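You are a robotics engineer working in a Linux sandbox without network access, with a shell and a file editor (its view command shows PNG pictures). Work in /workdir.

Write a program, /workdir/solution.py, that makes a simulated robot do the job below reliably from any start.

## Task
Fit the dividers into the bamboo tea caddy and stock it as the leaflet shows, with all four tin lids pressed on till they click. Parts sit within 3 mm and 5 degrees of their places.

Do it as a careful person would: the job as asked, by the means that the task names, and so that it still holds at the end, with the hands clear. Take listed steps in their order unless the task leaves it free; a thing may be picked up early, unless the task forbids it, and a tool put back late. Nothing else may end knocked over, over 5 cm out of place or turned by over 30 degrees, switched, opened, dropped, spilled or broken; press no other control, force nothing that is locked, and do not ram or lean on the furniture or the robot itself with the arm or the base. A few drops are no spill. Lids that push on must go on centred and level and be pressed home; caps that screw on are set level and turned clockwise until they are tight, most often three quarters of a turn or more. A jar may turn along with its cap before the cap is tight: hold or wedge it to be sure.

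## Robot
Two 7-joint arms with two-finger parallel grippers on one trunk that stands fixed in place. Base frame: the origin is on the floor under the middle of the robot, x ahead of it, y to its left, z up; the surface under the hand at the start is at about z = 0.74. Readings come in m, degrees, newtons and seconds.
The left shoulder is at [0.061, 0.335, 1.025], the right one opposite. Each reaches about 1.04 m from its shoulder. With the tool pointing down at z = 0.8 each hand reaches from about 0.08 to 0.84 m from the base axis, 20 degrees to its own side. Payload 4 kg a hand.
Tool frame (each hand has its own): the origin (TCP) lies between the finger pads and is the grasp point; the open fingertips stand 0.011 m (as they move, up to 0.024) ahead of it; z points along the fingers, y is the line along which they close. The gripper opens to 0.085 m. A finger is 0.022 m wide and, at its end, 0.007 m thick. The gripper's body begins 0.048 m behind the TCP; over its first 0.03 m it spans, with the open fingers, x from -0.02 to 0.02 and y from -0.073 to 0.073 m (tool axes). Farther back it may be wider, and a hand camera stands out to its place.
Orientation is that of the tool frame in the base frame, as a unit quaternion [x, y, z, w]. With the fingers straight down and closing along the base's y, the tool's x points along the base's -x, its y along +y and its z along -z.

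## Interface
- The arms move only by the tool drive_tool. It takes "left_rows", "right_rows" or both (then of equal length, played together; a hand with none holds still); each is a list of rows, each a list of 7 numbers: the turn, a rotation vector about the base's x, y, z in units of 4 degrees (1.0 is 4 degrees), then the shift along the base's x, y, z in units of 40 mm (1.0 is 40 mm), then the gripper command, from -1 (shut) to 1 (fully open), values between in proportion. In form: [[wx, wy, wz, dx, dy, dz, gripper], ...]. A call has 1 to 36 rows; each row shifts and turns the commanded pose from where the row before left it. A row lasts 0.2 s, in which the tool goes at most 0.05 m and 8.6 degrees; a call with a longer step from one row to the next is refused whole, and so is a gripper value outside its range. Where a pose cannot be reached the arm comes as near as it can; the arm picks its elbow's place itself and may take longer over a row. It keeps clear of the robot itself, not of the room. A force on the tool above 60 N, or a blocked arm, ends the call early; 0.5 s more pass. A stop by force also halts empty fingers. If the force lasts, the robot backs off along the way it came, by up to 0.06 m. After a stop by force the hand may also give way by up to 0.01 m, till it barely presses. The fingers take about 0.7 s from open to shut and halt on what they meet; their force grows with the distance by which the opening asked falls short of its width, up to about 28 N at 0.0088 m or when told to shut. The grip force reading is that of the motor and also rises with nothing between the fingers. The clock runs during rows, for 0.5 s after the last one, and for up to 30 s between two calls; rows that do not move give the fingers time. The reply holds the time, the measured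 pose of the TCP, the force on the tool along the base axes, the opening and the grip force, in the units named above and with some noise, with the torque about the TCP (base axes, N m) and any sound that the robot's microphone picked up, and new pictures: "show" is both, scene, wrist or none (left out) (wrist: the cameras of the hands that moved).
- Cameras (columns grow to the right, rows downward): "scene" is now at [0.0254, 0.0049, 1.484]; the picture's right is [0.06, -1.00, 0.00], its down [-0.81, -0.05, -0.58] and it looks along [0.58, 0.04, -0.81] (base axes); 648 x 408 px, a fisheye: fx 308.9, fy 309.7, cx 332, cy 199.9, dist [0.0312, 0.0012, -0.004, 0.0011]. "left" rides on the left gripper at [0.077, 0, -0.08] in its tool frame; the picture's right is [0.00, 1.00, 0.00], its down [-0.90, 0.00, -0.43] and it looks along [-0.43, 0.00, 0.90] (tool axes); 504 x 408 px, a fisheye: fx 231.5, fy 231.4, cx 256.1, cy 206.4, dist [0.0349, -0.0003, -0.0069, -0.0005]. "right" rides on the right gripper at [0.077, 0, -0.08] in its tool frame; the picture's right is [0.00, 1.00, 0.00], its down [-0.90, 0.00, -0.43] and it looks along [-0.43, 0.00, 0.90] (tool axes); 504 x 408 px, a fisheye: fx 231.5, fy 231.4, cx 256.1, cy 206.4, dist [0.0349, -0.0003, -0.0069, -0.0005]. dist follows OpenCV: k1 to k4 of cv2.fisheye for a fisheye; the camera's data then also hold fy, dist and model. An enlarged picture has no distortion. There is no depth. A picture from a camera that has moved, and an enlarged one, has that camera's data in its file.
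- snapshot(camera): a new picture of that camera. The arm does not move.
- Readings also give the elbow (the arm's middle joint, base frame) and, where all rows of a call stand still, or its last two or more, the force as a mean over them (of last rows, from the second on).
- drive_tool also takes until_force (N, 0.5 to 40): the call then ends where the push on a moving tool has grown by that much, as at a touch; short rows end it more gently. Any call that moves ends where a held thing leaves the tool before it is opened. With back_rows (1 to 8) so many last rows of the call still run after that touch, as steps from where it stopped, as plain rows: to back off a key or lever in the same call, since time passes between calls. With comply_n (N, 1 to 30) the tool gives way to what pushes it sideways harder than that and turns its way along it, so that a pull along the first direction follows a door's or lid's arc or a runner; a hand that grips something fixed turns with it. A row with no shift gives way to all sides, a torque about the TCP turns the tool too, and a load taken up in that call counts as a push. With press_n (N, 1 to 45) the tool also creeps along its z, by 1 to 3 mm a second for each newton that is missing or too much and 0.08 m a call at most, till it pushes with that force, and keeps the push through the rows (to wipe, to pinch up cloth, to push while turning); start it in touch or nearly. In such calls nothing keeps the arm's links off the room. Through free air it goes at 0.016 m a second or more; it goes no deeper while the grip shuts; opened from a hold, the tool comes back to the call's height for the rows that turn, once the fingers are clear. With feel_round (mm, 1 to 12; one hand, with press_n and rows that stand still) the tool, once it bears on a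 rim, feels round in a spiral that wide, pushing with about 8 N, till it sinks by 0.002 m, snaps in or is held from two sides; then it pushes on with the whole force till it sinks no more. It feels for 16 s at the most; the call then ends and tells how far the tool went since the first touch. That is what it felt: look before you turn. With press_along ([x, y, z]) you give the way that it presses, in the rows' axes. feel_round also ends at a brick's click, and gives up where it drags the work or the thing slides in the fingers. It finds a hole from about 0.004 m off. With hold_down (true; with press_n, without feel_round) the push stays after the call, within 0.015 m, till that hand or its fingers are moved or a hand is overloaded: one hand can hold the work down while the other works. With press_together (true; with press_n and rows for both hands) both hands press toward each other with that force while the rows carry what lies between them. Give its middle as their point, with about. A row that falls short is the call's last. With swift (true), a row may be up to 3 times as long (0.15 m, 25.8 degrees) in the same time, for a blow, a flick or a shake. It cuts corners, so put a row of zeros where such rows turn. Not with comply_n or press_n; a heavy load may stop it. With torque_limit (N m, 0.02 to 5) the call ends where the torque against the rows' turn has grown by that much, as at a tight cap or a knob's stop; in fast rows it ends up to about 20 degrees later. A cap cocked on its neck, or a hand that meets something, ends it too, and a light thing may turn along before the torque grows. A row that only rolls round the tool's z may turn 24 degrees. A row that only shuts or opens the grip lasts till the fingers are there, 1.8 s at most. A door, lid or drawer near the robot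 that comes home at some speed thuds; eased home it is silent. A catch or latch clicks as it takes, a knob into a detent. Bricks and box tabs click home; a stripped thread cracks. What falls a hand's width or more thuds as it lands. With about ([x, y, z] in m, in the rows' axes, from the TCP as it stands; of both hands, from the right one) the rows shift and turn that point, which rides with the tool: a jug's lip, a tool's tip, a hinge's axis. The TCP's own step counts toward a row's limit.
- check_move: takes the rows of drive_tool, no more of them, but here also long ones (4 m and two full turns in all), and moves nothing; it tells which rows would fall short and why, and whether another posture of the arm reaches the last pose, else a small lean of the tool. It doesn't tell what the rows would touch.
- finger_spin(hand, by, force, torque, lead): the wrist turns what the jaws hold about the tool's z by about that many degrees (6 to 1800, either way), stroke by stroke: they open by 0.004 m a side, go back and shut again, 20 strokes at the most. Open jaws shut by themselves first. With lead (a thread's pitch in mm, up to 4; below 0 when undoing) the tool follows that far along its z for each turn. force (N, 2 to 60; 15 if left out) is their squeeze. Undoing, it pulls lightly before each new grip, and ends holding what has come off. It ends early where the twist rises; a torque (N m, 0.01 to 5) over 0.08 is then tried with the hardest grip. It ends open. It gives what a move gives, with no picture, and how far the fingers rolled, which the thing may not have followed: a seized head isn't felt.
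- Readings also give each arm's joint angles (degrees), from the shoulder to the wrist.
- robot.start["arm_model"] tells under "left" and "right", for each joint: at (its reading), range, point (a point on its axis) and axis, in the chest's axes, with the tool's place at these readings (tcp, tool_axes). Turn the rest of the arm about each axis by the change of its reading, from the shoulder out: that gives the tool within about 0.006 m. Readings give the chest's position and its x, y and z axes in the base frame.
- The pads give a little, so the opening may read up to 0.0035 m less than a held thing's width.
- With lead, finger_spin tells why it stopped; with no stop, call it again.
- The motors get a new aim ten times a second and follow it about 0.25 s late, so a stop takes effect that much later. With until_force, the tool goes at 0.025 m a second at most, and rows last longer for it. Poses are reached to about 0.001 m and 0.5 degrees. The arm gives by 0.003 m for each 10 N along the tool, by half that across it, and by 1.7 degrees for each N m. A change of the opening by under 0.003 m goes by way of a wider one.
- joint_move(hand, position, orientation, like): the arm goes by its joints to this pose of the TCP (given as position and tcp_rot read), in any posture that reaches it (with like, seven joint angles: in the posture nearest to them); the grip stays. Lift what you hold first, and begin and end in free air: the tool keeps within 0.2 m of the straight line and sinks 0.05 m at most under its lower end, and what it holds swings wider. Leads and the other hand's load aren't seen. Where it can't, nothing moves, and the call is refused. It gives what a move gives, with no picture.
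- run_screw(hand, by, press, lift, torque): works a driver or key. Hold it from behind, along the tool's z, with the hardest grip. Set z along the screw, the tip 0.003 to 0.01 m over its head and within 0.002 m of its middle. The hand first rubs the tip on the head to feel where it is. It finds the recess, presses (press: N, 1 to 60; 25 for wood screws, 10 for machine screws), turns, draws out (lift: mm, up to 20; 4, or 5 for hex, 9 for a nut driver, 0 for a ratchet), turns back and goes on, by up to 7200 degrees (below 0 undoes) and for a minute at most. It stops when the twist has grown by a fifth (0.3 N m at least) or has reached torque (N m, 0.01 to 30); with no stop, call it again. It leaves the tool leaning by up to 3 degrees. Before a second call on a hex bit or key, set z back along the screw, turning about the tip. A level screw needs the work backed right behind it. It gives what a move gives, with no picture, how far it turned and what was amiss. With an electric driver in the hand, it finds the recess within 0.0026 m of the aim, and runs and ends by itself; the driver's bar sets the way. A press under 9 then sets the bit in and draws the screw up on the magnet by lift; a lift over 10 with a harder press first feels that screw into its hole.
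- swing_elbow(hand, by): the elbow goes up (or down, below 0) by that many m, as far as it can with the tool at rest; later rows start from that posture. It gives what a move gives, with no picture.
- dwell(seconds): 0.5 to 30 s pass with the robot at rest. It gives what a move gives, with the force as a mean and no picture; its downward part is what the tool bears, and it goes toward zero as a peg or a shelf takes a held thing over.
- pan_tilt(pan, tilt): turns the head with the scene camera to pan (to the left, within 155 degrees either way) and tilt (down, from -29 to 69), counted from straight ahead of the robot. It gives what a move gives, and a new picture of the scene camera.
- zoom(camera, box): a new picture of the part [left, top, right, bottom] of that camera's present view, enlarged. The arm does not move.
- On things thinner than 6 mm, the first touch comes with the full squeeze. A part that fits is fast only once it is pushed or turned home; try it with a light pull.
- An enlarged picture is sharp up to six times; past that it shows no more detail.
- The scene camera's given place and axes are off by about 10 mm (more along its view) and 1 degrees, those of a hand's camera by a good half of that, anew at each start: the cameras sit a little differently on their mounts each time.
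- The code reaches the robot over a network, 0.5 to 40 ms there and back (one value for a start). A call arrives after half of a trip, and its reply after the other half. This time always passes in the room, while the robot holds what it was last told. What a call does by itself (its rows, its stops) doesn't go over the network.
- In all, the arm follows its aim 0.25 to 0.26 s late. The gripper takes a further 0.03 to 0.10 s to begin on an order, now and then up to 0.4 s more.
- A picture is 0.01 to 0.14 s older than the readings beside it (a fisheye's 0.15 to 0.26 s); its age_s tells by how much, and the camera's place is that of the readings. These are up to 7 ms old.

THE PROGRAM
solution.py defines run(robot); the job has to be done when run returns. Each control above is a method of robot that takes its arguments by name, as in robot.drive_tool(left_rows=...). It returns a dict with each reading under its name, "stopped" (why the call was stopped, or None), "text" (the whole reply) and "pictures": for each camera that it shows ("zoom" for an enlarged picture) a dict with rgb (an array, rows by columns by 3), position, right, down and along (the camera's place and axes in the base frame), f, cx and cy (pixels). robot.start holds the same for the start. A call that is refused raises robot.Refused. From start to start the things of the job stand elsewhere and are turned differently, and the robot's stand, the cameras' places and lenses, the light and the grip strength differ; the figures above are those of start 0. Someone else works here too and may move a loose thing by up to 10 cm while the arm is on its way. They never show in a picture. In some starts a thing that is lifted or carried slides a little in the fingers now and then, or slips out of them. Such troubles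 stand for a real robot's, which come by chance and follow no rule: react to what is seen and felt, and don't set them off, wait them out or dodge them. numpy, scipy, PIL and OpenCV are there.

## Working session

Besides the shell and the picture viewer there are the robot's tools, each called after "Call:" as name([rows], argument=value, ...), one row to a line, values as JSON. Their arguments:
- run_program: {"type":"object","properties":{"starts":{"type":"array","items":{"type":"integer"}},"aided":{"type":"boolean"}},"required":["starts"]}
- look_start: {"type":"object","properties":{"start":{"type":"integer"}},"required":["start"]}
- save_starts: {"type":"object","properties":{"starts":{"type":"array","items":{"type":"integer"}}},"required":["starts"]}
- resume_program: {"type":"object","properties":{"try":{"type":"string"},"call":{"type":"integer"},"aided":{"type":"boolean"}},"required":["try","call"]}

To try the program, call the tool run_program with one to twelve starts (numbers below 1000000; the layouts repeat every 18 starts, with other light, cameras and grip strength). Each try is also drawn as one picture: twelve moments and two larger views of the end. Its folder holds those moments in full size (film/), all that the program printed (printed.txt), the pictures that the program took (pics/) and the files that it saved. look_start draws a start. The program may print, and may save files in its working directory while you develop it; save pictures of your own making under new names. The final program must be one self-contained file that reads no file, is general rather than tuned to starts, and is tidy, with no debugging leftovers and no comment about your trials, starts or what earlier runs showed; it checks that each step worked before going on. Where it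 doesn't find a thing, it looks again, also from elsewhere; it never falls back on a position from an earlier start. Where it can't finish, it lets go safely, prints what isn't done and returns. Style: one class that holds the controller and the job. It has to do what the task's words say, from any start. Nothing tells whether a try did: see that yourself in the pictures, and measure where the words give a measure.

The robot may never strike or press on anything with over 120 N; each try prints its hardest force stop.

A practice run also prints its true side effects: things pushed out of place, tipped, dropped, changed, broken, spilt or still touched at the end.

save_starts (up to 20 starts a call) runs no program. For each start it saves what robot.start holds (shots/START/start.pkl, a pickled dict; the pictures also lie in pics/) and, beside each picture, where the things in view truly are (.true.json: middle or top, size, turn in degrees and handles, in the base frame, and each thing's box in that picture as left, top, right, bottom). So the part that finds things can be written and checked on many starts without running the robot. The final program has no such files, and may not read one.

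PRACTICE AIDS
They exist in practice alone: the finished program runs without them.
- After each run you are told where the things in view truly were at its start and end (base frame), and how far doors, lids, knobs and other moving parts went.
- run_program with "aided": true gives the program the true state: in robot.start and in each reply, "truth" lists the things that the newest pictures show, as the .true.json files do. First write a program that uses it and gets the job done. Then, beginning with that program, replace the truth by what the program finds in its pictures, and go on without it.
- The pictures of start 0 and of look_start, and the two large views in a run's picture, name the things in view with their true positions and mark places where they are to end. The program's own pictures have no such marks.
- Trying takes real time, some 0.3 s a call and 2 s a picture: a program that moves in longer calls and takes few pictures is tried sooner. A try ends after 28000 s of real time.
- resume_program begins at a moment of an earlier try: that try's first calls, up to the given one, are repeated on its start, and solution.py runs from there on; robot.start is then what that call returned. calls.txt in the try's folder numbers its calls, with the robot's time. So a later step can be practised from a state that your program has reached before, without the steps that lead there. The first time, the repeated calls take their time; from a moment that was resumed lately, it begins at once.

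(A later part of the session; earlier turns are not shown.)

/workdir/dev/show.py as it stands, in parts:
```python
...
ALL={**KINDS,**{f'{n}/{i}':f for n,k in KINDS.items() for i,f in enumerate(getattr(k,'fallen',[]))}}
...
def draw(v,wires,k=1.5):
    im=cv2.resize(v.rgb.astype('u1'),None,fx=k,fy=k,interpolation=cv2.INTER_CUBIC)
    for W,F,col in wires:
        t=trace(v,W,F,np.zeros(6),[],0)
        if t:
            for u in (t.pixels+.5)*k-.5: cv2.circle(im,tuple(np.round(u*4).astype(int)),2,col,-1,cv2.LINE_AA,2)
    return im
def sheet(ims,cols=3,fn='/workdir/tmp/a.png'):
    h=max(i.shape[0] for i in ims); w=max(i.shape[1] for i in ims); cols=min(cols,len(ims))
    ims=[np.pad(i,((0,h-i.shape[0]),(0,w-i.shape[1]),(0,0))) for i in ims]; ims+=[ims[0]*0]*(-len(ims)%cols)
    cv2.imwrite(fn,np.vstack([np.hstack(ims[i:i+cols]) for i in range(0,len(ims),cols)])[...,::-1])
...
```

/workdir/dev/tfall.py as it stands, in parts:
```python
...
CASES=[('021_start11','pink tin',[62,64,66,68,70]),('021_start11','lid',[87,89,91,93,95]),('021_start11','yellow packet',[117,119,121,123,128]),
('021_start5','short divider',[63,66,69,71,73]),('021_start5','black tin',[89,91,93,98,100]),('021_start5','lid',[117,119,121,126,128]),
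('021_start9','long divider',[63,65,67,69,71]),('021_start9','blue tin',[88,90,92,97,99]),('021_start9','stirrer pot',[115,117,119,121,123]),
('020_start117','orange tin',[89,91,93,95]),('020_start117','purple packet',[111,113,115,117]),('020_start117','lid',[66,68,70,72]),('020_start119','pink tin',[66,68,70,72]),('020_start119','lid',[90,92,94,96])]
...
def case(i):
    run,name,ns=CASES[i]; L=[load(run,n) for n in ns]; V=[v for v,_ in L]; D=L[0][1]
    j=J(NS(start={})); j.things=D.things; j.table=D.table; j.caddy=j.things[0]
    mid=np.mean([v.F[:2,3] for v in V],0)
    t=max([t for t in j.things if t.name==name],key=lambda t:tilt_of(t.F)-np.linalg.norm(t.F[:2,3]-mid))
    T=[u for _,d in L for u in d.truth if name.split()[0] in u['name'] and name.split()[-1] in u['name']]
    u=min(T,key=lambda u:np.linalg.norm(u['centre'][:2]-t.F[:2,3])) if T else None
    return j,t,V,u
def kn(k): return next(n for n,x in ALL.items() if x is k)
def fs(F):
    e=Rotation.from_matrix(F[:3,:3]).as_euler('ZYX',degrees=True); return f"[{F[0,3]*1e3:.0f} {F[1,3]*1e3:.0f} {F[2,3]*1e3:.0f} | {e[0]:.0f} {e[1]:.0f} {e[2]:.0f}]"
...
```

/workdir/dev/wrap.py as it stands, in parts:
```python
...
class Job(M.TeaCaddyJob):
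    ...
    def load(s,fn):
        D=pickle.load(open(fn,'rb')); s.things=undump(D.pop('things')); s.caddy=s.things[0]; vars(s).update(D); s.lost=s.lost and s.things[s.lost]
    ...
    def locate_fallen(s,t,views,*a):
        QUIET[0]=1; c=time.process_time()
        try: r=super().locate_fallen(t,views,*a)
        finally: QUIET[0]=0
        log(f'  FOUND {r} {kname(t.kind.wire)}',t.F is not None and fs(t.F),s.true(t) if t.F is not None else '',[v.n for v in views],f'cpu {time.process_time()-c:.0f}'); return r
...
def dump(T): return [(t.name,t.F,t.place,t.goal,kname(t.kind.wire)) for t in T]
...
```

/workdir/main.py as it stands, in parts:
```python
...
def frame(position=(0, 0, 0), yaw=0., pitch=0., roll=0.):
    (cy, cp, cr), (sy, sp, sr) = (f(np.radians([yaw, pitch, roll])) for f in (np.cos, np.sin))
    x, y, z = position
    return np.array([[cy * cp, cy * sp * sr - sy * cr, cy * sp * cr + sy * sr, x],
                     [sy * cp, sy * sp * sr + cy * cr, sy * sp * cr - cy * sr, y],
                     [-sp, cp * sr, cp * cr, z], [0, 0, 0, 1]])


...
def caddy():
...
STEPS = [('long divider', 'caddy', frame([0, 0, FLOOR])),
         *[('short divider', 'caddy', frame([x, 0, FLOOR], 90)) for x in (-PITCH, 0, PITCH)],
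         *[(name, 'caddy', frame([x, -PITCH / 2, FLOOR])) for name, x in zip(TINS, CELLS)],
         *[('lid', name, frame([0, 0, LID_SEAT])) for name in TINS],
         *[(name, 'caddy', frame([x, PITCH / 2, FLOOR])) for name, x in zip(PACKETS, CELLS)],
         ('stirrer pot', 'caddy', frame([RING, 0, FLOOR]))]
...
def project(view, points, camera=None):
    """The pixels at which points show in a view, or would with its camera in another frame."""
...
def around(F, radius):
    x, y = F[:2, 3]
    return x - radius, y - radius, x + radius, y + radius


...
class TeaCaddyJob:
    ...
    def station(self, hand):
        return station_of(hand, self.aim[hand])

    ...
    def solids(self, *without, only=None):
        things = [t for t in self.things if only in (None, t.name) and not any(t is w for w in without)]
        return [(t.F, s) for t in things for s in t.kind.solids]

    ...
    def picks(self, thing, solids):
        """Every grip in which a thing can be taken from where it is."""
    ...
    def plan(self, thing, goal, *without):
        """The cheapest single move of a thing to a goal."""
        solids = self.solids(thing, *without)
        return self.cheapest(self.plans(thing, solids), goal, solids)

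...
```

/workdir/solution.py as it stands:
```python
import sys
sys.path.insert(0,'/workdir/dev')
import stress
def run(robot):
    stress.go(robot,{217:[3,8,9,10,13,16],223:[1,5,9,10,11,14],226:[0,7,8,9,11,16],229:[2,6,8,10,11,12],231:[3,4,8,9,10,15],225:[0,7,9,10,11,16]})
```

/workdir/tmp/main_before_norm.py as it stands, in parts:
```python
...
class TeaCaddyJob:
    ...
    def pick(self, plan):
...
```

```bash
cd /workdir/dev; cat wrap.py stress.py cases.py tfall.py ed.py show.py
```

```text
"""development wrapper: logs what main.py does"""
import sys, time, pickle, traceback, functools, importlib, copy
sys.path.insert(0,'/workdir')
import numpy as np
import main as M
np.set_printoptions(suppress=True,linewidth=200)
M.tilt_of=lambda F:np.degrees(np.arccos(min(F[2,2],1)))
LOG=open('dev.txt','w')
def log(*a): print(*a,file=LOG,flush=True)
M.print=lambda *a:(log('  !!',*a),print(*a))
def fs(F): 
    e=M.Rotation.from_matrix(F[:3,:3]).as_euler('ZYX',degrees=True); return f"[{F[0,3]*1e3:.1f} {F[1,3]*1e3:.1f} {F[2,3]*1e3:.1f} | {e[0]:.1f} {e[1]:.1f} {e[2]:.1f}]"
class Tap:
    def __init__(s,r): s.r=r; s.start=r.start; s.Refused=r.Refused; s.n=0; s.truth=[]; s.keys=set(r.start)
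    def __getattr__(s,n):
        def f(**k):
            o=getattr(s.r,n)(**k); s.n+=1
            if o.get('truth'): s.truth=o['truth']
            extra={a:b for a,b in o.items() if a not in s.keys and a not in('truth','taken') and 'mean force' not in a and 'joints allow' not in a and not a.startswith('stopped')}
            h=[a[:-5] for a in k if a.endswith('_rows')]
            if o.get('stopped') or extra or 'press_n' in k:
                log(f"     #{s.n} t={o.get('time_s')} {n}",{a:b for a,b in k.items() if 'rows' not in a},*[(o[x+'_position'],o[x+'_force'],o[x+'_finger_gap']) for x in h],(o.get('stopped') or '').split('; the commanded')[0].replace('the force on the tool changed by as much as was asked','touch'),extra or '')
            return o
        return f
_fit=M.fit; _search=M.search; QUIET=[0]
ALL={**M.KINDS,**{f'{n}/{i}':f for n,k in M.KINDS.items() for i,f in enumerate(getattr(k,'fallen',[]))}}
def kname(w): return next((n for n,k in ALL.items() if k.wire is w),'caddy+')
def fit(wire,F,views,spread,*a,**k):
    r=_fit(wire,F,views,spread,*a,**k)
    if not QUIET[0]: log(f"      fit {kname(wire)} q={r.quality:.2f} n={r.count} d={fs(M.inverse(F)@r.F)}")
    return r
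def search(kind,views,area,*a,**k):
    R=_search(kind,views,area,*a,**k); r=R[0]
    if not QUIET[0] and (area[2]-area[0]>.36 or r.score<.6): log(f"      search {kname(kind.wire)} {r.score:.2f} {fs(r.F)}",[round(float(x.score),2) for x in R[1:]])
    return R
M.fit=fit; M.search=search
class Job(M.TeaCaddyJob):
    def true(s,t):
        c=[u for u in s.robot.truth if t.name.split()[0] in u['name'] and t.name.split()[-1] in u['name']]
        if not c: return ''
        u=min(c,key=lambda u:np.linalg.norm(u['centre'][:2]-t.F[:2,3]))
        F=M.frame(u['centre'],u['yaw']); mid=M.apply(t.F@getattr(t.kind,'rest',np.eye(4)),[.0285,0,.022] if t.name=='caddy' else [0,0,M.KINDS[t.name].height/2])
        return f"TRUE-err {((mid-u['centre'])*1e3).round(1)} yaw {M.wrap(M.yaw_of(t.F)-u['yaw'],90) if t.kind.turn else 0:.1f} tilt {u['tilt']}"
    def look(s,c):
        v=super().look(c); v.n=s.robot.n
        d={k:x for k,x in vars(v).items()}; d.pop('rgb')
        pickle.dump(dict(view=d,things=dump(s.things),held=s.held and (kname(s.held.thing.kind.wire),s.held_frame()),truth=s.robot.truth,table=s.table,gains=s.gains,pose=None if c=='scene' else s.pose(c)),open(f'view{v.n:04d}.pkl','wb'))
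        if s.things[2:]: log(f"    look #{v.n} {c}",'' if c=='scene' else f"land {fs(M.inverse(s.aim[c])@s.pose(c))} j {np.round(s.now[c+'_joint angles']).astype(int)}")
        return v
    def calibrate(s,c,v,fixed=None):
        QUIET[0]=1
        try: F=super().calibrate(c,v,fixed)
        finally: QUIET[0]=0
        log('calib',c,fs(s.mount[c]),fs(F)); return F
    def survey(s):
        if s.state: return True
        super().survey()
        for t in s.things: log('  ',t.name,fs(t.F),s.true(t))
        return True
    def save(s):
        pickle.dump(dict(things=dump(s.things),mount=s.mount,table=s.table,gap=s.gap,gains=s.gains,aim=s.aim,parked=s.parked,lost=s.lost and [t is s.lost for t in s.things].index(True)),open(f'state{s.robot.n:04d}.pkl','wb'))
    def load(s,fn):
        D=pickle.load(open(fn,'rb')); s.things=undump(D.pop('things')); s.caddy=s.things[0]; vars(s).update(D); s.lost=s.lost and s.things[s.lost]
    def head(s,name): log(f"== {name} #{s.robot.n} t={s.now['time_s']} real {time.time()-s.t0:.0f} cpu {time.process_time()-s.c0:.0f}"); s.save()
    def stock(s,parts,base,place):
        s.head(parts[0].name)
        if s.limit is not None and s.done()>=s.limit: raise LookupError('dev limit')
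        super().stock(parts,base,place)
    def done(s): return sum((t.place is not None)+(t.kind is M.KINDS['shut tin']) for t in s.things)
    def review(s):
        s.head('review'); r=super().review(); log('  FINAL',final(s.robot.truth)); return r
    def grip(s,p):
        if p.first: log(f'  via {p.first.hand} cost {p.cost:.1f} lean {np.degrees(np.arcsin(p.grasp[2,0])):.0f} to {p.put.station.round(3)}'); p.first.put=p.put; return super().grip(p)
        log(f"  pick {p.thing.name} {p.hand} cost {p.cost:.1f} room {p.room} from {p.pick.station.round(3)} ({p.pick.cost:.1f}) to {p.put.station.round(3)} ({p.put.cost:.1f})",'ASIDE' if p.aside is not None else '')
        super().grip(p); log('  picked',s.now[p.hand+'_finger_gap'],s.now[p.hand+'_gripper_force'],s.now[p.hand+'_force'])
    def inspect(s,c):
        super().inspect(c); d=M.inverse(s.held.gripped)@s.held.F
        log('    held',fs(d),s.true(s.held.thing),'caddy',s.true(s.caddy),'SLID' if np.linalg.norm(d[:3,3])>.003 or M.tilt_of(d)>2.5 else '')
    def recover(s):
        t=s.lost
        if t:
            log('  LOST at',fs(t.F)); s.look('scene'); log('  LOST truth',[(u['name'],np.round(u['centre'],3).tolist(),u['yaw'],u['tilt']) for u in s.robot.truth if t.name.split()[0] in u['name'] and t.name.split()[-1] in u['name']])
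        super().recover()
    def locate_fallen(s,t,views,*a):
        QUIET[0]=1; c=time.process_time()
        try: r=super().locate_fallen(t,views,*a)
        finally: QUIET[0]=0
        log(f'  FOUND {r} {kname(t.kind.wire)}',t.F is not None and fs(t.F),s.true(t) if t.F is not None else '',[v.n for v in views],f'cpu {time.process_time()-c:.0f}'); return r
    def meeting(s,*a):
        r=super().meeting(*a)
        if s.held: log('    meeting',r.cost,getattr(r,'turn',0),np.round(getattr(r,'station',0),2))
        return r
    def close_on(s,*a):
        super().close_on(*a); log('    closed',{h:(s.now[h+'_force'],s.now[h+'_finger_gap'],np.round(s.now[h+'_joint angles']).astype(int).tolist()) for h in M.SHOULDER if h not in s.parked})
    def settle(s):
        n=s.robot.n; super().settle(); log('    settle',(s.robot.n-n)//2,((s.held_frame()-s.caddy.F@s.held.thing.goal)[:3,3]*1e3).round(1))
    def misfit(s,t,views):
        r=super().misfit(t,views); log(f'  misfit {t.name} {r*1e3:.1f}',fs(M.inverse(s.caddy.F@t.goal)@t.F),s.true(t)); return r
def dump(T): return [(t.name,t.F,t.place,t.goal,kname(t.kind.wire)) for t in T]
def undump(T): return [M.NS(name=n,kind=ALL[k],F=F,place=p,goal=g) for n,F,p,g,k in T]
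def final(T):
    """true errors of tins and packets, in the frame of the dividers"""
    try:
        c=[u for u in T if 'caddy' in u['name']][0]; L=[u for u in T if 'long' in u['name']][0]
        C=M.frame(c['centre'],c['yaw'])@M.frame([-.0285,0,0]); out=[]
        for n,b,p in STEPS0[4:]:
            u=[u for u in T if n.split()[0] in u['name'] and n!='lid']
            if u: out.append(n[:3]+str(((M.apply(M.inverse(C),u[0]['centre'])-p[:3,3])[:2]*1e3).round(1)))
        return ' '.join(out)
    except Exception as e: return repr(e)
STEPS0=list(M.STEPS)
def go(robot,limit=None,state=None):
    j=Job(Tap(robot)); j.t0=time.time(); j.c0=time.process_time(); j.limit=limit; j.state=state
    try:
        if state: j.load(state); M.STEPS[:]=M.STEPS[j.done():]
        j.run()
    except Exception: log(traceback.format_exc()); print(traceback.format_exc())
    log(f"END t={j.now['time_s']} real {time.time()-j.t0:.0f} cpu {time.process_time()-j.c0:.0f}")
"""development only: the whole job, letting go of some parts in mid-air to practise the recovery"""
from wrap import *
import os
class Stress(Job):
    def stock(s,parts,base,place):
        s.step+=1; s.due=s.step in s.drops
        try: super().stock(parts,base,place)
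        except LookupError:
            log(traceback.format_exc()); print('FAILED',parts[0].name); lost=s.lost; s.stand_clear()
            if lost is None or lost.kind.family in('divider','tin'): raise
            s.things=[t for t in s.things if t is not lost]; s.lost=None
    def put(s,base,place):
        if not s.due: return super().put(base,place)
        s.due=False; h=s.held.hand; t=s.held.thing; r=s.rng
        s.move(h,[s.station(h)+.015*M.LIFT],.008)
        way=M.column(h,s.station(h),s.station(h)[2]+r.uniform(.07,.125)); s.move(h,way[1:],.02)
        st=way[-1]+[0,0,0,0,r.uniform(-20,10),r.uniform(-5,5)]
        if M.strain(h,st)<np.inf: s.move(h,[st],.02)
        t.F=s.held_frame(); s.held=None; s.lost=t; s.set_gap(h,t.kind.width+.008); s.head('dropped '+t.name)
        raise RuntimeError('DEV drop of '+t.name)
def go(robot,sets,state=None):
    j=Stress(Tap(robot)); j.t0=time.time(); j.c0=time.process_time(); j.limit=None; j.state=state
    n=int(os.getcwd().split('start')[-1]); j.rng=np.random.default_rng(n); j.drops=sets[n]; j.step=-1
    try:
        if state: j.load(state); j.step+=j.done(); M.STEPS[:]=M.STEPS[j.done():]
        j.run()
    except Exception: log(traceback.format_exc()); print(traceback.format_exc())
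    log(f"END t={j.now['time_s']} real {time.time()-j.t0:.0f} cpu {time.process_time()-j.c0:.0f}")

CASES+=[('025_start225','blue tin',[224,226,228,233,235]),('025_start217','stirrer pot',[680,685,687,689,691]),('025_start217','stirrer pot',[721,723,725,727,729]),('025_start231','black tin',[226,228,230,232,234]),
('025_start223','long divider',[66,68,70,72,74]),('025_start226','long divider',[68,70,72,74,76]),('025_start229','short divider',[119,121,123,125,127]),('025_start217','short divider',[161,163,165,167,169]),('025_start231','yellow packet',[147,149,151,153,155]),
('025_start225','long divider',[67,69,71,73,75]),('025_start226','pink tin',[382,384,386,388,390]),('024_start210','black tin',[190,192,194,196,198])]
from show import *
import main as M, time, re, glob
from tplan import J
CASES=[('021_start11','pink tin',[62,64,66,68,70]),('021_start11','lid',[87,89,91,93,95]),('021_start11','yellow packet',[117,119,121,123,128]),
('021_start5','short divider',[63,66,69,71,73]),('021_start5','black tin',[89,91,93,98,100]),('021_start5','lid',[117,119,121,126,128]),
('021_start9','long divider',[63,65,67,69,71]),('021_start9','blue tin',[88,90,92,97,99]),('021_start9','stirrer pot',[115,117,119,121,123]),
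('020_start117','orange tin',[89,91,93,95]),('020_start117','purple packet',[111,113,115,117]),('020_start117','lid',[66,68,70,72]),('020_start119','pink tin',[66,68,70,72]),('020_start119','lid',[90,92,94,96])]
exec(open('/workdir/dev/cases.py').read())
def case(i):
    run,name,ns=CASES[i]; L=[load(run,n) for n in ns]; V=[v for v,_ in L]; D=L[0][1]
    j=J(NS(start={})); j.things=D.things; j.table=D.table; j.caddy=j.things[0]
    mid=np.mean([v.F[:2,3] for v in V],0)
    t=max([t for t in j.things if t.name==name],key=lambda t:tilt_of(t.F)-np.linalg.norm(t.F[:2,3]-mid))
    T=[u for _,d in L for u in d.truth if name.split()[0] in u['name'] and name.split()[-1] in u['name']]
    u=min(T,key=lambda u:np.linalg.norm(u['centre'][:2]-t.F[:2,3])) if T else None
    return j,t,V,u
def kn(k): return next(n for n,x in ALL.items() if x is k)
def fs(F):
    e=Rotation.from_matrix(F[:3,:3]).as_euler('ZYX',degrees=True); return f"[{F[0,3]*1e3:.0f} {F[1,3]*1e3:.0f} {F[2,3]*1e3:.0f} | {e[0]:.0f} {e[1]:.0f} {e[2]:.0f}]"
if __name__=='__main__':
    ims=[]; _fit=M.fit; _ag=M.agreement; rec=[]; last={}
    def fit(w,F,*a,**k): r=_fit(w,F,*a,**k); last.update(r=r,w=w); return r
    def ag(c,F,*a):
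        x=_ag(c,F,*a); r=last['r']; n=next(n for n,k in ALL.items() if k.wire is last['w']); sh=sum(t.share for t in r.tracks)
        if c is ALL[n].cues: rec.append((r.quality*x*min(sh/3,1),r.quality,x,round(sh,1),n,F))
        return x
    M.fit=fit; M.agreement=ag
    for i in map(int,sys.argv[1].split(',')) if len(sys.argv)>1 else range(len(CASES)):
        j,t,V,u=case(i); rec.clear(); t0=time.time(); F0=t.F
        ok=j.locate_fallen(t,V,around(t.F,.35),.28)
        mid=apply(t.F@getattr(t.kind,'rest',np.eye(4)),[0,0,t.kind.upright.height/2])
        print(i,CASES[i][:2],ok,kn(t.kind),fs(t.F),'err',u and (((mid-u['centre'])*1e3).round(0),u['yaw'],u['tilt']),f'{time.time()-t0:.0f}s {len(rec)}')
        shown=[]; k=t.kind
        if ok and k.turn==360: print('      flip',[(round(_fit(k.wire,G,V,[1]*6,j.solids(t)).quality,2),round(_ag(k.marks,G,V,j.solids(t)),2)) for G in (t.F,t.F@HALF_TURN)])
        for m,q,a,n,k,F in sorted(rec,key=lambda r:-r[0]):
            if all(k!=k2 or np.linalg.norm((F-G)[:3,3])>.006 for k2,G in shown) and len(shown)<2: shown.append((k,F)); print(f'      {m:.2f} q{q:.2f} a{a:.2f} n{n} {k} {fs(F)}')
        c=t.F[:3,3] if ok or u is None else np.array(u['centre'])
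        for v in V[2:3]:
            im=draw(v,[(t.kind.wire,t.F,(0,255,255))] if ok else [],2); p=np.clip((project(v,c)*2).astype(int),150,[858,666]); ims.append(im[p[1]-150:p[1]+150,p[0]-150:p[0]+150])
    sheet(ims,6)
def edit(*pairs,fn='/workdir/main.py'):
    s=open(fn).read()
    for a,b in zip(pairs[::2],pairs[1::2]):
        assert s.count(a)==1,(s.count(a),a)
        s=s.replace(a,b)
    open(fn,'w').write(s)
def method(name,new,fn='/workdir/main.py'):
    import re
    s=open(fn).read()
    m=re.search(r'^( *)def '+name+r'\(',s,re.M); ind=m.group(1)
    e=re.search(r'\n\n+(?= {0,%d}\S)'%len(ind),s[m.start():]); 
    end=m.start()+e.start() if e else len(s)
    open(fn,'w').write(s[:m.start()]+new.strip('\n')+s[end:])
"""show.py RUN call,call,... [scale] [nowire]: draws saved views with the believed wires"""
import sys,pickle; sys.path.insert(0,'/workdir')
from main import *
ALL={**KINDS,**{f'{n}/{i}':f for n,k in KINDS.items() for i,f in enumerate(getattr(k,'fallen',[]))}}
tilt_of=lambda F:np.degrees(np.arccos(min(F[2,2],1)))
def load(run,n):
    D=pickle.load(open(f'/workdir/runs/{run}/view{n:04d}.pkl','rb')); v=NS(**D['view'])
    if 'raw' not in D['view']: v.raw=v.rgb; v.rgb=v.rgb.astype('f4')
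    else: develop(v,D['gains'][v.camera] if v.camera in D['gains'] else gains_for([v]))
    D['things']=[NS(name=t[0],kind=ALL.get(t[4] if len(t)>3 else t[0]),F=t[1],place=t[2],goal=t[3] if len(t)>3 else None) for t in D['things']]; return v,NS(**D)
def draw(v,wires,k=1.5):
    im=cv2.resize(v.rgb.astype('u1'),None,fx=k,fy=k,interpolation=cv2.INTER_CUBIC)
    for W,F,col in wires:
        t=trace(v,W,F,np.zeros(6),[],0)
        if t:
            for u in (t.pixels+.5)*k-.5: cv2.circle(im,tuple(np.round(u*4).astype(int)),2,col,-1,cv2.LINE_AA,2)
    return im
def sheet(ims,cols=3,fn='/workdir/tmp/a.png'):
    h=max(i.shape[0] for i in ims); w=max(i.shape[1] for i in ims); cols=min(cols,len(ims))
    ims=[np.pad(i,((0,h-i.shape[0]),(0,w-i.shape[1]),(0,0))) for i in ims]; ims+=[ims[0]*0]*(-len(ims)%cols)
    cv2.imwrite(fn,np.vstack([np.hstack(ims[i:i+cols]) for i in range(0,len(ims),cols)])[...,::-1])
if __name__=='__main__':
    ims=[]
    for n in sys.argv[2].split(','):
        v,D=load(sys.argv[1],int(n))
        W=[(ALL[D.held[0]].wire,D.held[1],(0,255,255))] if D.held else [(t.kind.wire,t.F,(0,255,255)) for t in D.things]
        ims.append(draw(v,[] if len(sys.argv)>4 else W,float(sys.argv[3]) if len(sys.argv)>3 else 1))
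    sheet(ims)
```

```bash
cd /workdir; cp solution.py tmp/solution_stress025.py; cp main.py tmp/main_025.py; cp main.py solution.py; df -h /workdir | tail -1; du -sh runs
```

```text
/dev/vda        252G  7.3G   74G   9% /
5.7G	runs
```

Call:
run_program(starts=[253,259,261,262,265,267])

```text
start 253: the program ran to its end; ended at 1174 s after 560 calls; force stops 0; side effects: none; picture: runs/026_start253/film.png
truly, at the start (base frame, m): bamboo tea caddy middle [0.677, 0.02, 0.762], turned -96.0 degrees; long divider middle [0.597, 0.448, 0.766], turned 1.0 degrees; short divider middle [0.598, 0.41, 0.766], turned -89.0 degrees; short divider middle [0.599, 0.372, 0.766], turned -89.0 degrees; short divider middle [0.6, 0.334, 0.766], turned -89.0 degrees; black coffee tin middle [0.593, -0.298, 0.775], turned 158.0 degrees; blue sugar tin middle [0.688, -0.319, 0.775], turned -165.0 degrees; orange cocoa tin middle [0.491, -0.393, 0.775], turned -79.0 degrees; pink whitener tin middle [0.727, -0.527, 0.771], turned 160.0 degrees; red tea packet middle [0.518, 0.009, 0.797], turned 0.0 degrees; green tea packet middle [0.87, -0.429, 0.797], turned -79.0 degrees; yellow tea packet middle [0.686, 0.277, 0.801], turned -130.0 degrees; purple tea packet middle [0.72, -0.23, 0.801], turned -90.0 degrees; stirrer pot middle [0.812, 0.316, 0.789], turned -87.0 degrees; tin lid middle [0.499, -0.545, 0.752], turned 18.0 degrees; tin lid middle [0.484, -0.279, 0.756], turned 103.0 degrees
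truly, at the end (base frame, m): bamboo tea caddy middle [0.678, 0.02, 0.762], turned -96.0 degrees; long divider middle [0.682, 0.049, 0.77], turned -96.0 degrees; short divider middle [0.69, 0.117, 0.77], turned -96.0 degrees; short divider middle [0.682, 0.049, 0.77], turned -96.0 degrees; short divider middle [0.674, -0.02, 0.77], turned -96.0 degrees; black coffee tin middle [0.658, 0.156, 0.779], turned -171.0 degrees; blue sugar tin middle [0.651, 0.087, 0.779], turned -127.0 degrees; orange cocoa tin middle [0.644, 0.018, 0.779], turned 5.0 degrees; pink whitener tin middle [0.636, -0.05, 0.779], turned -132.0 degrees; red tea packet middle [0.727, 0.148, 0.805], turned -6.0 degrees; green tea packet middle [0.719, 0.079, 0.805], turned 174.0 degrees; yellow tea packet middle [0.712, 0.012, 0.805], turned 174.0 degrees; purple tea packet middle [0.704, -0.058, 0.805], turned -6.0 degrees; stirrer pot middle [0.661, -0.124, 0.797], turned -63.0 degrees; tin lid middle [0.644, 0.018, 0.816], turned 73.0 degrees; tin lid middle [0.636, -0.05, 0.816], turned 126.0 degrees
Trying again: the green packet slipped out of the fingers.

start 259: the program ran to its end; ended at 1027 s after 510 calls; force stops 0; side effects: none; picture: runs/026_start259/film.png
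truly, at the start (base frame, m): bamboo tea caddy middle [0.593, 0.052, 0.762], turned -91.0 degrees; long divider middle [0.575, 0.488, 0.766], turned 0.0 degrees; short divider middle [0.575, 0.45, 0.766], turned -90.0 degrees; short divider middle [0.575, 0.412, 0.766], turned -90.0 degrees; short divider middle [0.575, 0.374, 0.766], turned -90.0 degrees; black coffee tin middle [0.461, -0.216, 0.775], turned -94.0 degrees; blue sugar tin middle [0.695, -0.178, 0.775], turned 86.0 degrees; orange cocoa tin middle [0.564, -0.23, 0.775], turned -23.0 degrees; pink whitener tin middle [0.682, -0.46, 0.771], turned -1.0 degrees; red tea packet middle [0.635, -0.333, 0.801], turned -4.0 degrees; green tea packet middle [0.842, -0.332, 0.797], turned 19.0 degrees; yellow tea packet middle [0.522, 0.603, 0.797], turned -157.0 degrees; purple tea packet middle [0.838, -0.215, 0.797], turned -110.0 degrees; stirrer pot middle [0.43, 0.188, 0.789], turned -174.0 degrees; tin lid middle [0.56, -0.446, 0.752], turned 17.0 degrees; tin lid middle [0.414, -0.092, 0.752], turned 97.0 degrees
truly, at the end (base frame, m): bamboo tea caddy middle [0.594, 0.052, 0.762], turned -91.0 degrees; long divider middle [0.594, 0.081, 0.77], turned -91.0 degrees; short divider middle [0.596, 0.149, 0.77], turned -91.0 degrees; short divider middle [0.593, 0.011, 0.77], turned -91.0 degrees; short divider middle [0.595, 0.08, 0.77], turned -91.0 degrees; black coffee tin middle [0.562, 0.185, 0.779], turned -80.0 degrees; blue sugar tin middle [0.561, 0.116, 0.779], turned 144.0 degrees; orange cocoa tin middle [0.559, 0.048, 0.779], turned 51.0 degrees; pink whitener tin middle [0.558, -0.022, 0.779], turned 87.0 degrees; red tea packet middle [0.63, 0.184, 0.805], turned -2.0 degrees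; green tea packet middle [0.63, 0.113, 0.805], turned 89.0 degrees; yellow tea packet middle [0.628, 0.046, 0.805], turned 89.0 degrees; purple tea packet middle [0.626, -0.024, 0.805], turned -1.0 degrees; stirrer pot middle [0.59, -0.092, 0.797], turned -162.0 degrees; tin lid middle [0.558, -0.022, 0.816], turned 60.0 degrees; tin lid middle [0.561, 0.116, 0.816], turned 127.0 degrees
Trying again: the blue tin is no longer under the hand.
Trying again: something has been moved.

start 261: the program ran to its end; ended at 1692 s after 716 calls; force stops 0; side effects: none; picture: runs/026_start261/film.png
truly, at the start (base frame, m): bamboo tea caddy middle [0.47, 0.048, 0.762], turned 167.0 degrees; long divider middle [0.475, 0.438, 0.766], turned 0.0 degrees; short divider middle [0.475, 0.4, 0.766], turned -90.0 degrees; short divider middle [0.475, 0.362, 0.766], turned -90.0 degrees; short divider middle [0.475, 0.324, 0.766], turned -90.0 degrees; black coffee tin middle [0.4, -0.529, 0.771], turned 40.0 degrees; blue sugar tin middle [0.487, -0.127, 0.771], turned -17.0 degrees; orange cocoa tin middle [0.447, -0.279, 0.775], turned -86.0 degrees; pink whitener tin middle [0.311, -0.152, 0.771], turned -53.0 degrees; red tea packet middle [0.423, -0.392, 0.801], turned 92.0 degrees; green tea packet middle [0.76, -0.349, 0.797], turned -62.0 degrees; yellow tea packet middle [0.593, 0.257, 0.801], turned -90.0 degrees; purple tea packet middle [0.591, -0.526, 0.797], turned 179.0 degrees; stirrer pot middle [0.794, 0.359, 0.789], turned -85.0 degrees; tin lid middle [0.346, -0.318, 0.756], turned -177.0 degrees; tin lid middle [0.358, -0.237, 0.755], turned -90.0 degrees
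truly, at the end (base frame, m): bamboo tea caddy middle [0.471, 0.047, 0.762], turned 167.0 degrees; long divider middle [0.499, 0.041, 0.77], turned -13.0 degrees; short divider middle [0.566, 0.024, 0.77], turned 166.0 degrees; short divider middle [0.499, 0.04, 0.77], turned 166.0 degrees; short divider middle [0.432, 0.056, 0.77], turned 166.0 degrees; black coffee tin middle [0.608, 0.05, 0.779], turned 132.0 degrees; blue sugar tin middle [0.54, 0.066, 0.779], turned 26.0 degrees; orange cocoa tin middle [0.474, 0.082, 0.779], turned -89.0 degrees; pink whitener tin middle [0.407, 0.098, 0.779], turned -21.0 degrees; red tea packet middle [0.592, -0.017, 0.805], turned -103.0 degrees; green tea packet middle [0.525, -0.001, 0.805], turned -103.0 degrees; yellow tea packet middle [0.458, 0.015, 0.805], turned -103.0 degrees; purple tea packet middle [0.392, 0.032, 0.805], turned 166.0 degrees; stirrer pot middle [0.33, 0.082, 0.797], turned 131.0 degrees; tin lid middle [0.407, 0.098, 0.816], turned -130.0 degrees; tin lid middle [0.608, 0.05, 0.816], turned -59.0 degrees
Trying again: the blue tin slipped out of the fingers.
Trying again: the orange tin is no longer under the hand.
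Trying again: something has been moved.
Trying again: the red packet slipped out of the fingers.
Trying again: the yellow packet slipped out of the fingers.
Trying again: the stirrer pot slipped out of the fingers.

start 262: the program ran to its end; ended at 1403 s after 614 calls; force stops 0; side effects: none; picture: runs/026_start262/film.png
truly, at the start (base frame, m): bamboo tea caddy middle [0.641, 0.152, 0.762], turned -82.0 degrees; long divider middle [0.609, 0.58, 0.766], turned 0.0 degrees; short divider middle [0.609, 0.542, 0.766], turned -90.0 degrees; short divider middle [0.609, 0.504, 0.766], turned -90.0 degrees; short divider middle [0.609, 0.466, 0.766], turned -90.0 degrees; black coffee tin middle [0.595, -0.253, 0.775], turned -90.0 degrees; blue sugar tin middle [0.526, -0.081, 0.775], turned -83.0 degrees; orange cocoa tin middle [0.909, -0.165, 0.771], turned 165.0 degrees; pink whitener tin middle [0.594, -0.36, 0.771], turned 65.0 degrees; red tea packet middle [0.746, -0.152, 0.801], turned -165.0 degrees; green tea packet middle [0.651, -0.153, 0.801], turned 60.0 degrees; yellow tea packet middle [0.869, 0.493, 0.797], turned -24.0 degrees; purple tea packet middle [0.702, -0.245, 0.801], turned -14.0 degrees; stirrer pot middle [0.685, 0.69, 0.789], turned -11.0 degrees; tin lid middle [0.511, -0.237, 0.755], turned -24.0 degrees; tin lid middle [0.706, -0.378, 0.752], turned -179.0 degrees
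truly, at the end (base frame, m): bamboo tea caddy middle [0.642, 0.152, 0.762], turned -82.0 degrees; long divider middle [0.638, 0.18, 0.77], turned -82.0 degrees; short divider middle [0.639, 0.18, 0.77], turned -81.0 degrees; short divider middle [0.648, 0.111, 0.77], turned 98.0 degrees; short divider middle [0.629, 0.248, 0.77], turned -82.0 degrees; black coffee tin middle [0.589, 0.278, 0.779], turned -96.0 degrees; blue sugar tin middle [0.598, 0.209, 0.779], turned -104.0 degrees; orange cocoa tin middle [0.609, 0.142, 0.779], turned -128.0 degrees; pink whitener tin middle [0.619, 0.073, 0.779], turned 134.0 degrees; red tea packet middle [0.658, 0.287, 0.805], turned -173.0 degrees; green tea packet middle [0.668, 0.219, 0.805], turned 8.0 degrees; yellow tea packet middle [0.677, 0.151, 0.805], turned -82.0 degrees; purple tea packet middle [0.687, 0.083, 0.805], turned 8.0 degrees; stirrer pot middle [0.663, 0.008, 0.797], turned -123.0 degrees; tin lid middle [0.609, 0.142, 0.816], turned -2.0 degrees; tin lid middle [0.619, 0.073, 0.816], turned -140.0 degrees
Trying again: the short divider slipped out of the fingers.
Trying again: the orange tin is no longer under the hand.
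Trying again: something has been moved.
Trying again: the purple packet slipped out of the fingers.

start 265: the program ran to its end; ended at 1036 s after 511 calls; force stops 0; side effects: none; picture: runs/026_start265/film.png
truly, at the start (base frame, m): bamboo tea caddy middle [0.568, 0.004, 0.762], turned -91.0 degrees; long divider middle [0.552, 0.463, 0.766], turned 0.0 degrees; short divider middle [0.552, 0.425, 0.766], turned -90.0 degrees; short divider middle [0.553, 0.387, 0.766], turned -90.0 degrees; short divider middle [0.553, 0.349, 0.766], turned -90.0 degrees; black coffee tin middle [0.523, -0.365, 0.775], turned -139.0 degrees; blue sugar tin middle [0.386, -0.031, 0.771], turned 70.0 degrees; orange cocoa tin middle [0.529, -0.27, 0.775], turned 21.0 degrees; pink whitener tin middle [0.721, -0.517, 0.771], turned 147.0 degrees; red tea packet middle [0.63, -0.32, 0.801], turned -90.0 degrees; green tea packet middle [0.863, -0.274, 0.797], turned 21.0 degrees; yellow tea packet middle [0.671, 0.283, 0.801], turned -90.0 degrees; purple tea packet middle [0.43, -0.315, 0.801], turned 91.0 degrees; stirrer pot middle [0.412, 0.186, 0.789], turned -93.0 degrees; tin lid middle [0.5, -0.531, 0.752], turned 31.0 degrees; tin lid middle [0.408, -0.237, 0.755], turned -90.0 degrees
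truly, at the end (base frame, m): bamboo tea caddy middle [0.569, 0.004, 0.762], turned -92.0 degrees; long divider middle [0.57, 0.032, 0.77], turned -92.0 degrees; short divider middle [0.572, 0.101, 0.77], turned -92.0 degrees; short divider middle [0.567, -0.037, 0.77], turned -92.0 degrees; short divider middle [0.57, 0.032, 0.77], turned -92.0 degrees; black coffee tin middle [0.538, 0.136, 0.779], turned -65.0 degrees; blue sugar tin middle [0.536, 0.069, 0.779], turned 98.0 degrees; orange cocoa tin middle [0.534, -0.001, 0.779], turned 94.0 degrees; pink whitener tin middle [0.532, -0.071, 0.779], turned -154.0 degrees; red tea packet middle [0.608, 0.134, 0.805], turned -92.0 degrees; green tea packet middle [0.605, 0.065, 0.805], turned 88.0 degrees; yellow tea packet middle [0.602, -0.003, 0.805], turned 179.0 degrees; purple tea packet middle [0.601, -0.073, 0.805], turned 178.0 degrees; stirrer pot middle [0.565, -0.142, 0.797], turned -80.0 degrees; tin lid middle [0.534, -0.001, 0.816], turned 89.0 degrees; tin lid middle [0.532, -0.071, 0.816], turned -17.0 degrees

start 267: the program ran to its end; ended at 1078 s after 534 calls; force stops 0; side effects: none; picture: runs/026_start267/film.png
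truly, at the start (base frame, m): bamboo tea caddy middle [0.66, 0.061, 0.762], turned -90.0 degrees; long divider middle [0.639, 0.519, 0.766], turned -3.0 degrees; short divider middle [0.637, 0.481, 0.766], turned -93.0 degrees; short divider middle [0.635, 0.443, 0.766], turned -93.0 degrees; short divider middle [0.633, 0.405, 0.766], turned -93.0 degrees; black coffee tin middle [0.741, -0.356, 0.775], turned 26.0 degrees; blue sugar tin middle [0.821, -0.208, 0.771], turned 140.0 degrees; orange cocoa tin middle [0.545, -0.465, 0.771], turned 94.0 degrees; pink whitener tin middle [0.638, -0.488, 0.771], turned -100.0 degrees; red tea packet middle [0.705, -0.262, 0.801], turned -173.0 degrees; green tea packet middle [0.516, -0.341, 0.801], turned 163.0 degrees; yellow tea packet middle [0.673, 0.338, 0.801], turned -87.0 degrees; purple tea packet middle [0.783, 0.082, 0.797], turned 88.0 degrees; stirrer pot middle [0.591, 0.323, 0.793], turned 144.0 degrees; tin lid middle [0.5, -0.195, 0.756], turned 173.0 degrees; tin lid middle [0.487, -0.051, 0.752], turned 132.0 degrees
truly, at the end (base frame, m): bamboo tea caddy middle [0.662, 0.06, 0.762], turned -90.0 degrees; long divider middle [0.662, 0.089, 0.77], turned -90.0 degrees; short divider middle [0.662, 0.158, 0.77], turned -90.0 degrees; short divider middle [0.662, 0.088, 0.77], turned -90.0 degrees; short divider middle [0.662, 0.02, 0.77], turned -90.0 degrees; black coffee tin middle [0.628, 0.192, 0.779], turned 41.0 degrees; blue sugar tin middle [0.627, 0.123, 0.779], turned -175.0 degrees; orange cocoa tin middle [0.628, 0.054, 0.779], turned -161.0 degrees; pink whitener tin middle [0.628, -0.014, 0.779], turned -10.0 degrees; red tea packet middle [0.698, 0.192, 0.805], turned -90.0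 degrees; green tea packet middle [0.697, 0.123, 0.805], turned 90.0 degrees; yellow tea packet middle [0.697, 0.055, 0.805], turned -180.0 degrees; purple tea packet middle [0.697, -0.014, 0.805], turned 0.0 degrees; stirrer pot middle [0.662, -0.085, 0.797], turned 54.0 degrees; tin lid middle [0.628, -0.014, 0.816], turned -170.0 degrees; tin lid middle [0.627, 0.123, 0.816], turned 162.0 degrees
```

View /workdir/runs/026_start261/film.png

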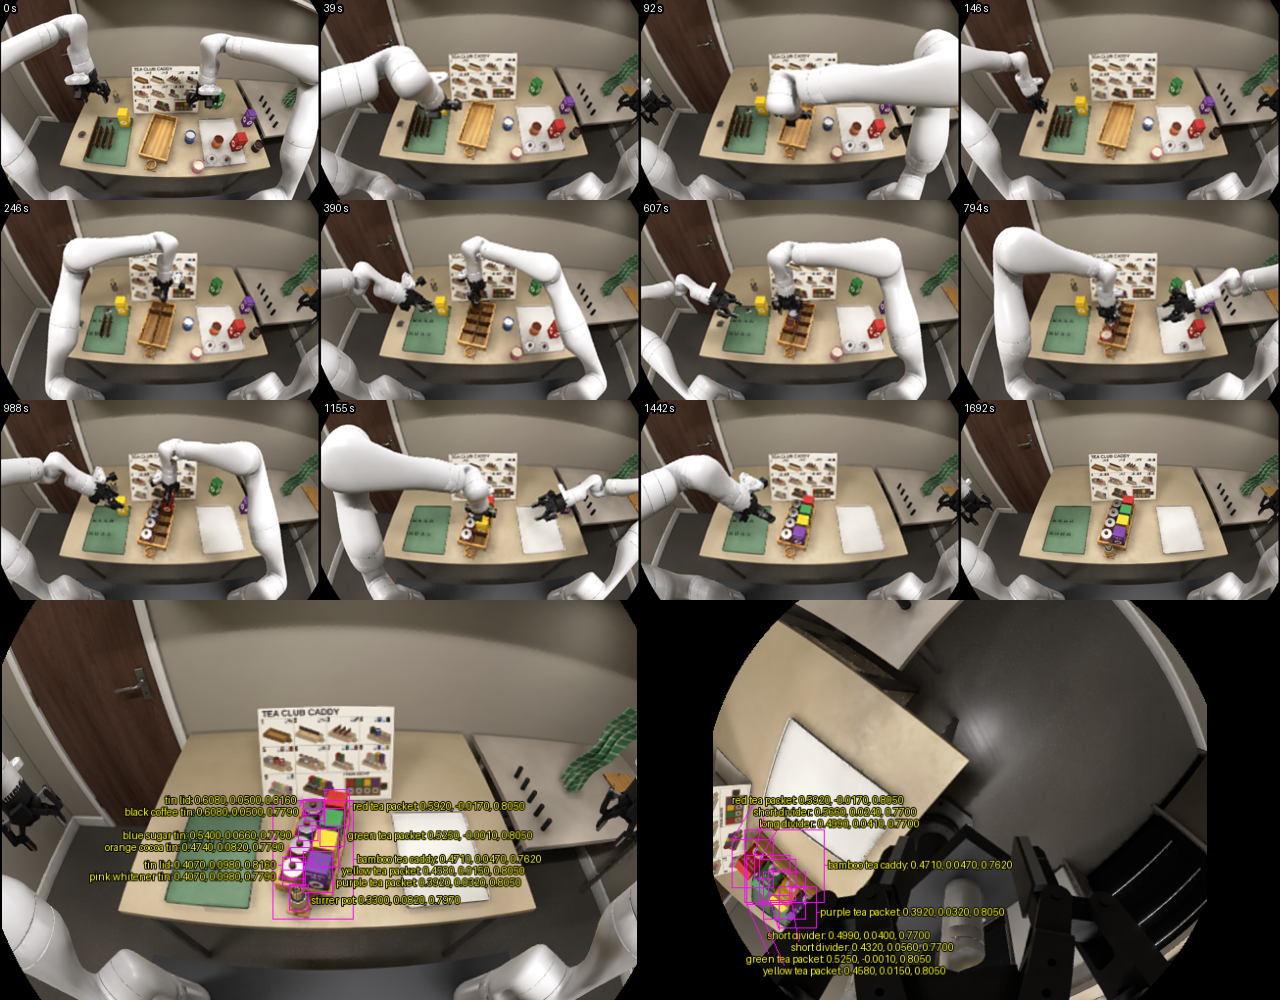

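```bash
cd /workdir; ls runs/026_start261 | head -20; head -c 1500 runs/026_start261/calls.txt; cat dev/tplan.py | head -40
```

```text
calls.txt
film
film.png
pics
printed.txt
solution.py
1 8.7 s joint_move
2 9.6 s drive_tool
3 17.5 s joint_move
4 18.5 s drive_tool
5 19.6 s pan_tilt
6 20.6 s dwell
7 20.6 s snapshot
8 22.8 s pan_tilt
9 23.8 s dwell
10 23.8 s snapshot
11 27.8 s drive_tool
12 27.8 s snapshot
13 31.8 s drive_tool
14 31.8 s snapshot
15 35.4 s drive_tool
16 35.4 s snapshot
17 39.4 s drive_tool
18 39.4 s snapshot
19 45.4 s drive_tool
20 45.4 s snapshot
21 48.8 s drive_tool
22 48.8 s snapshot
23 51.8 s drive_tool
24 51.8 s snapshot
25 54.8 s drive_tool
26 54.8 s snapshot
27 58.2 s drive_tool
28 58.2 s snapshot
29 65.3 s drive_tool
30 69.4 s joint_move
31 70.4 s drive_tool
32 73.7 s drive_tool
33 73.8 s snapshot
34 77.7 s drive_tool
35 77.8 s snapshot
36 81.3 s drive_tool
37 81.3 s snapshot
38 85.3 s drive_tool
39 85.3 s snapshot
40 88.9 s drive_tool
41 89.0 s snapshot
42 92.3 s drive_tool
43 92.4 s snapshot
44 95.3 s drive_tool
45 95.4 s snapshot
46 98.3 s drive_tool
47 98.3 s snapshot
48 101.7 s drive_tool
49 101.7 s snapshot
50 110.5 s drive_tool
51 110.6 s snapshot
52 111.8 s pan_tilt
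53 112.9 s dwell
54 112.9 s snapshot
55 146.5 s drive_tool
56 146.5 s snapshot
57 149.5 s drive_tool
58 149.5 s snapshot
59 151.7 s drive_tool
60 153.5 s drive_tool
61 154.8 s drive_tool
62 157.3 s drive_tool
63 161.5 s drive_tool
64 167.7 s drive_tool
65 167.7 s snapshot
66 167.8 s snapshot
67 170.6 s drive_tool
68 170.7 s snapshot
69 170.7 s snapshot
70 172.2 s drive_tool
71 173.3 s drive_tool
72 175.1 s drive_tool
73 176.0 s drive_tool
74 178.7 s drive_tool
75 180.import sys,time,os; sys.path.insert(0,'/workdir'); os.chdir('/workdir')
from main import *; import truth
class J(TeaCaddyJob):
    def travel(s,hand,st,alone=True): s.post=st
    def pose(s,h): return s.P
def world(s):
    j=J(NS(start={})); T=truth.truth(s)
    for t in T:
        n=t['name'].split(); name={'bamboo':'caddy','tin':'lid','stirrer':'stirrer pot'}.get(n[0],n[0]+' '+n[-1])
        F=frame([*t['centre'][:2],t['foot_top_z'][0]],t['yaw']+90*(n[0]=='short'))
        if name=='caddy': F=F@frame([-.0285,0,0])
        j.things.append(new_thing(name,F))
    j.caddy=j.things[0]; return j
if __name__=='__main__':
  for s in map(int,sys.argv[1:]):
    j=world(s); out=[]; t0=time.time()
    for name,base,place in STEPS:
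        parts=[t for t in j.loose() if t.name==name]; goal=next(t for t in j.things if t.name==base).F@place
        if not parts: continue
        p=min((j.plan(t,goal) for t in parts),key=lambda p:p.cost)
        if p.cost<np.inf:
            t=p.thing; j.P=hand_frame(column(p.hand,p.put.station,.95)[-1]); j.held=NS(F=inverse(p.grasp),thing=t); G=goal@frame(yaw=p.put.turn); j.watch(OTHER[p.hand],G); j.held=None
            out.append(f"{name[:2]}:{p.hand[0]}{p.pick.station[4]:.0f}/{p.cost:.0f}w{abs(wrap(j.post[3]-yaw_of(G),180)):.0f}"+('!' if strain(OTHER[p.hand],j.post)>2 else ''))
        else:
            t=parts[0]; a=any(j.plans(t,j.solids(t))); t.F=goal; b=any(j.plans(t,j.solids(t))); out.append(f"{name[:2]}:"+('STAGE' if a and b else 'NOPICK' if b else 'NOPUT'))
        t.F=goal; t.place=place
    print(s,' '.join(out))
```

```bash
cd /workdir/dev; cat > tway.py <<'E'
"""offline: is there a way to pick a fallen thing up?"""
from tfall import *
import pickle,os
def found(i):
    j,t,V,u=case(i); fn=f'/workdir/tmp/found{i}.pkl'
    if os.path.exists(fn): k,t.F=pickle.load(open(fn,'rb')); t.kind=ALL[k]
    else:
        if not j.locate_fallen(t,V,around(t.F,.35),.2): return None
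        pickle.dump((kn(t.kind),t.F),open(fn,'wb'))
    return j,t,V,u
if __name__=='__main__':
  ims=[]
  for i in map(int,sys.argv[1].split(',')):
    r=found(i)
    if not r: print(i,'not found'); continue
    j,t,V,u=r; t0=time.time()
    place=next(p for n,b,p in STEPS if n==t.name); goal=j.caddy.F@place if t.name!='lid' else j.caddy.F@frame([0,-.03,.06])
    S=j.solids(t); P=sorted(j.picks(t,S),key=lambda p:p.cost); t1=time.time()
    p=j.plan(t,goal)
    print(i,CASES[i][:2],kn(t.kind),fs(t.F),'picks',len(P),[(q.hand,round(q.cost,1),q.room,np.round(q.grasp[0,3],3),q.pick.station[3:].round(0).tolist()) for q in P[:2]],'plan',round(p.cost,1),f'{t1-t0:.1f}s {time.time()-t1:.1f}s')
    for v in V[2:3]:
        im=draw(v,[(x.kind.wire,x.F,(0,255,255)) for x in j.things],2); q=np.clip((project(v,t.F[:3,3])*2).astype(int),250,[758,566]); ims.append(im[q[1]-250:q[1]+250,q[0]-250:q[0]+250])
  sheet(ims,3)
E
python tway.py 18,19,20,21,22,23
```

```text
18 ('025_start223', 'long divider') long divider/0 [580 490 756 | 2 -0 -7] picks 0 [] plan inf 0.0s 0.0s
19 ('025_start226', 'long divider') long divider/0 [615 532 789 | -172 -0 -5] picks 0 [] plan inf 0.0s 0.0s
20 ('025_start229', 'short divider') short divider [596 407 742 | 173 -0 -0] picks 0 [] plan inf 0.0s 0.0s
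21 ('025_start217', 'short divider') short divider/0 [597 315 751 | -174 2 -22] picks 5 [('left', np.float64(1.0), 0.02, np.float64(-0.047), [2.0, 11.0, 22.0]), ('right', np.float64(1.1), 0.02, np.float64(-0.047), [2.0, 11.0, 22.0])] plan inf 0.0s 0.5s
22 ('025_start231', 'yellow packet') yellow packet/0 [770 273 749 | -43 7 6] picks 0 [] plan inf 0.0s 0.0s
23 ('025_start225', 'long divider') long divider [468 439 742 | 179 0 -0] picks 3 [('left', np.float64(0.2), 0.02, np.float64(0.0), [-1.0, 0.0, 0.0]), ('left', np.float64(0.4), 0.02, np.float64(-0.003), [-1.0, 10.0, 0.0])] plan 0.2 0.0s 0.0s
```

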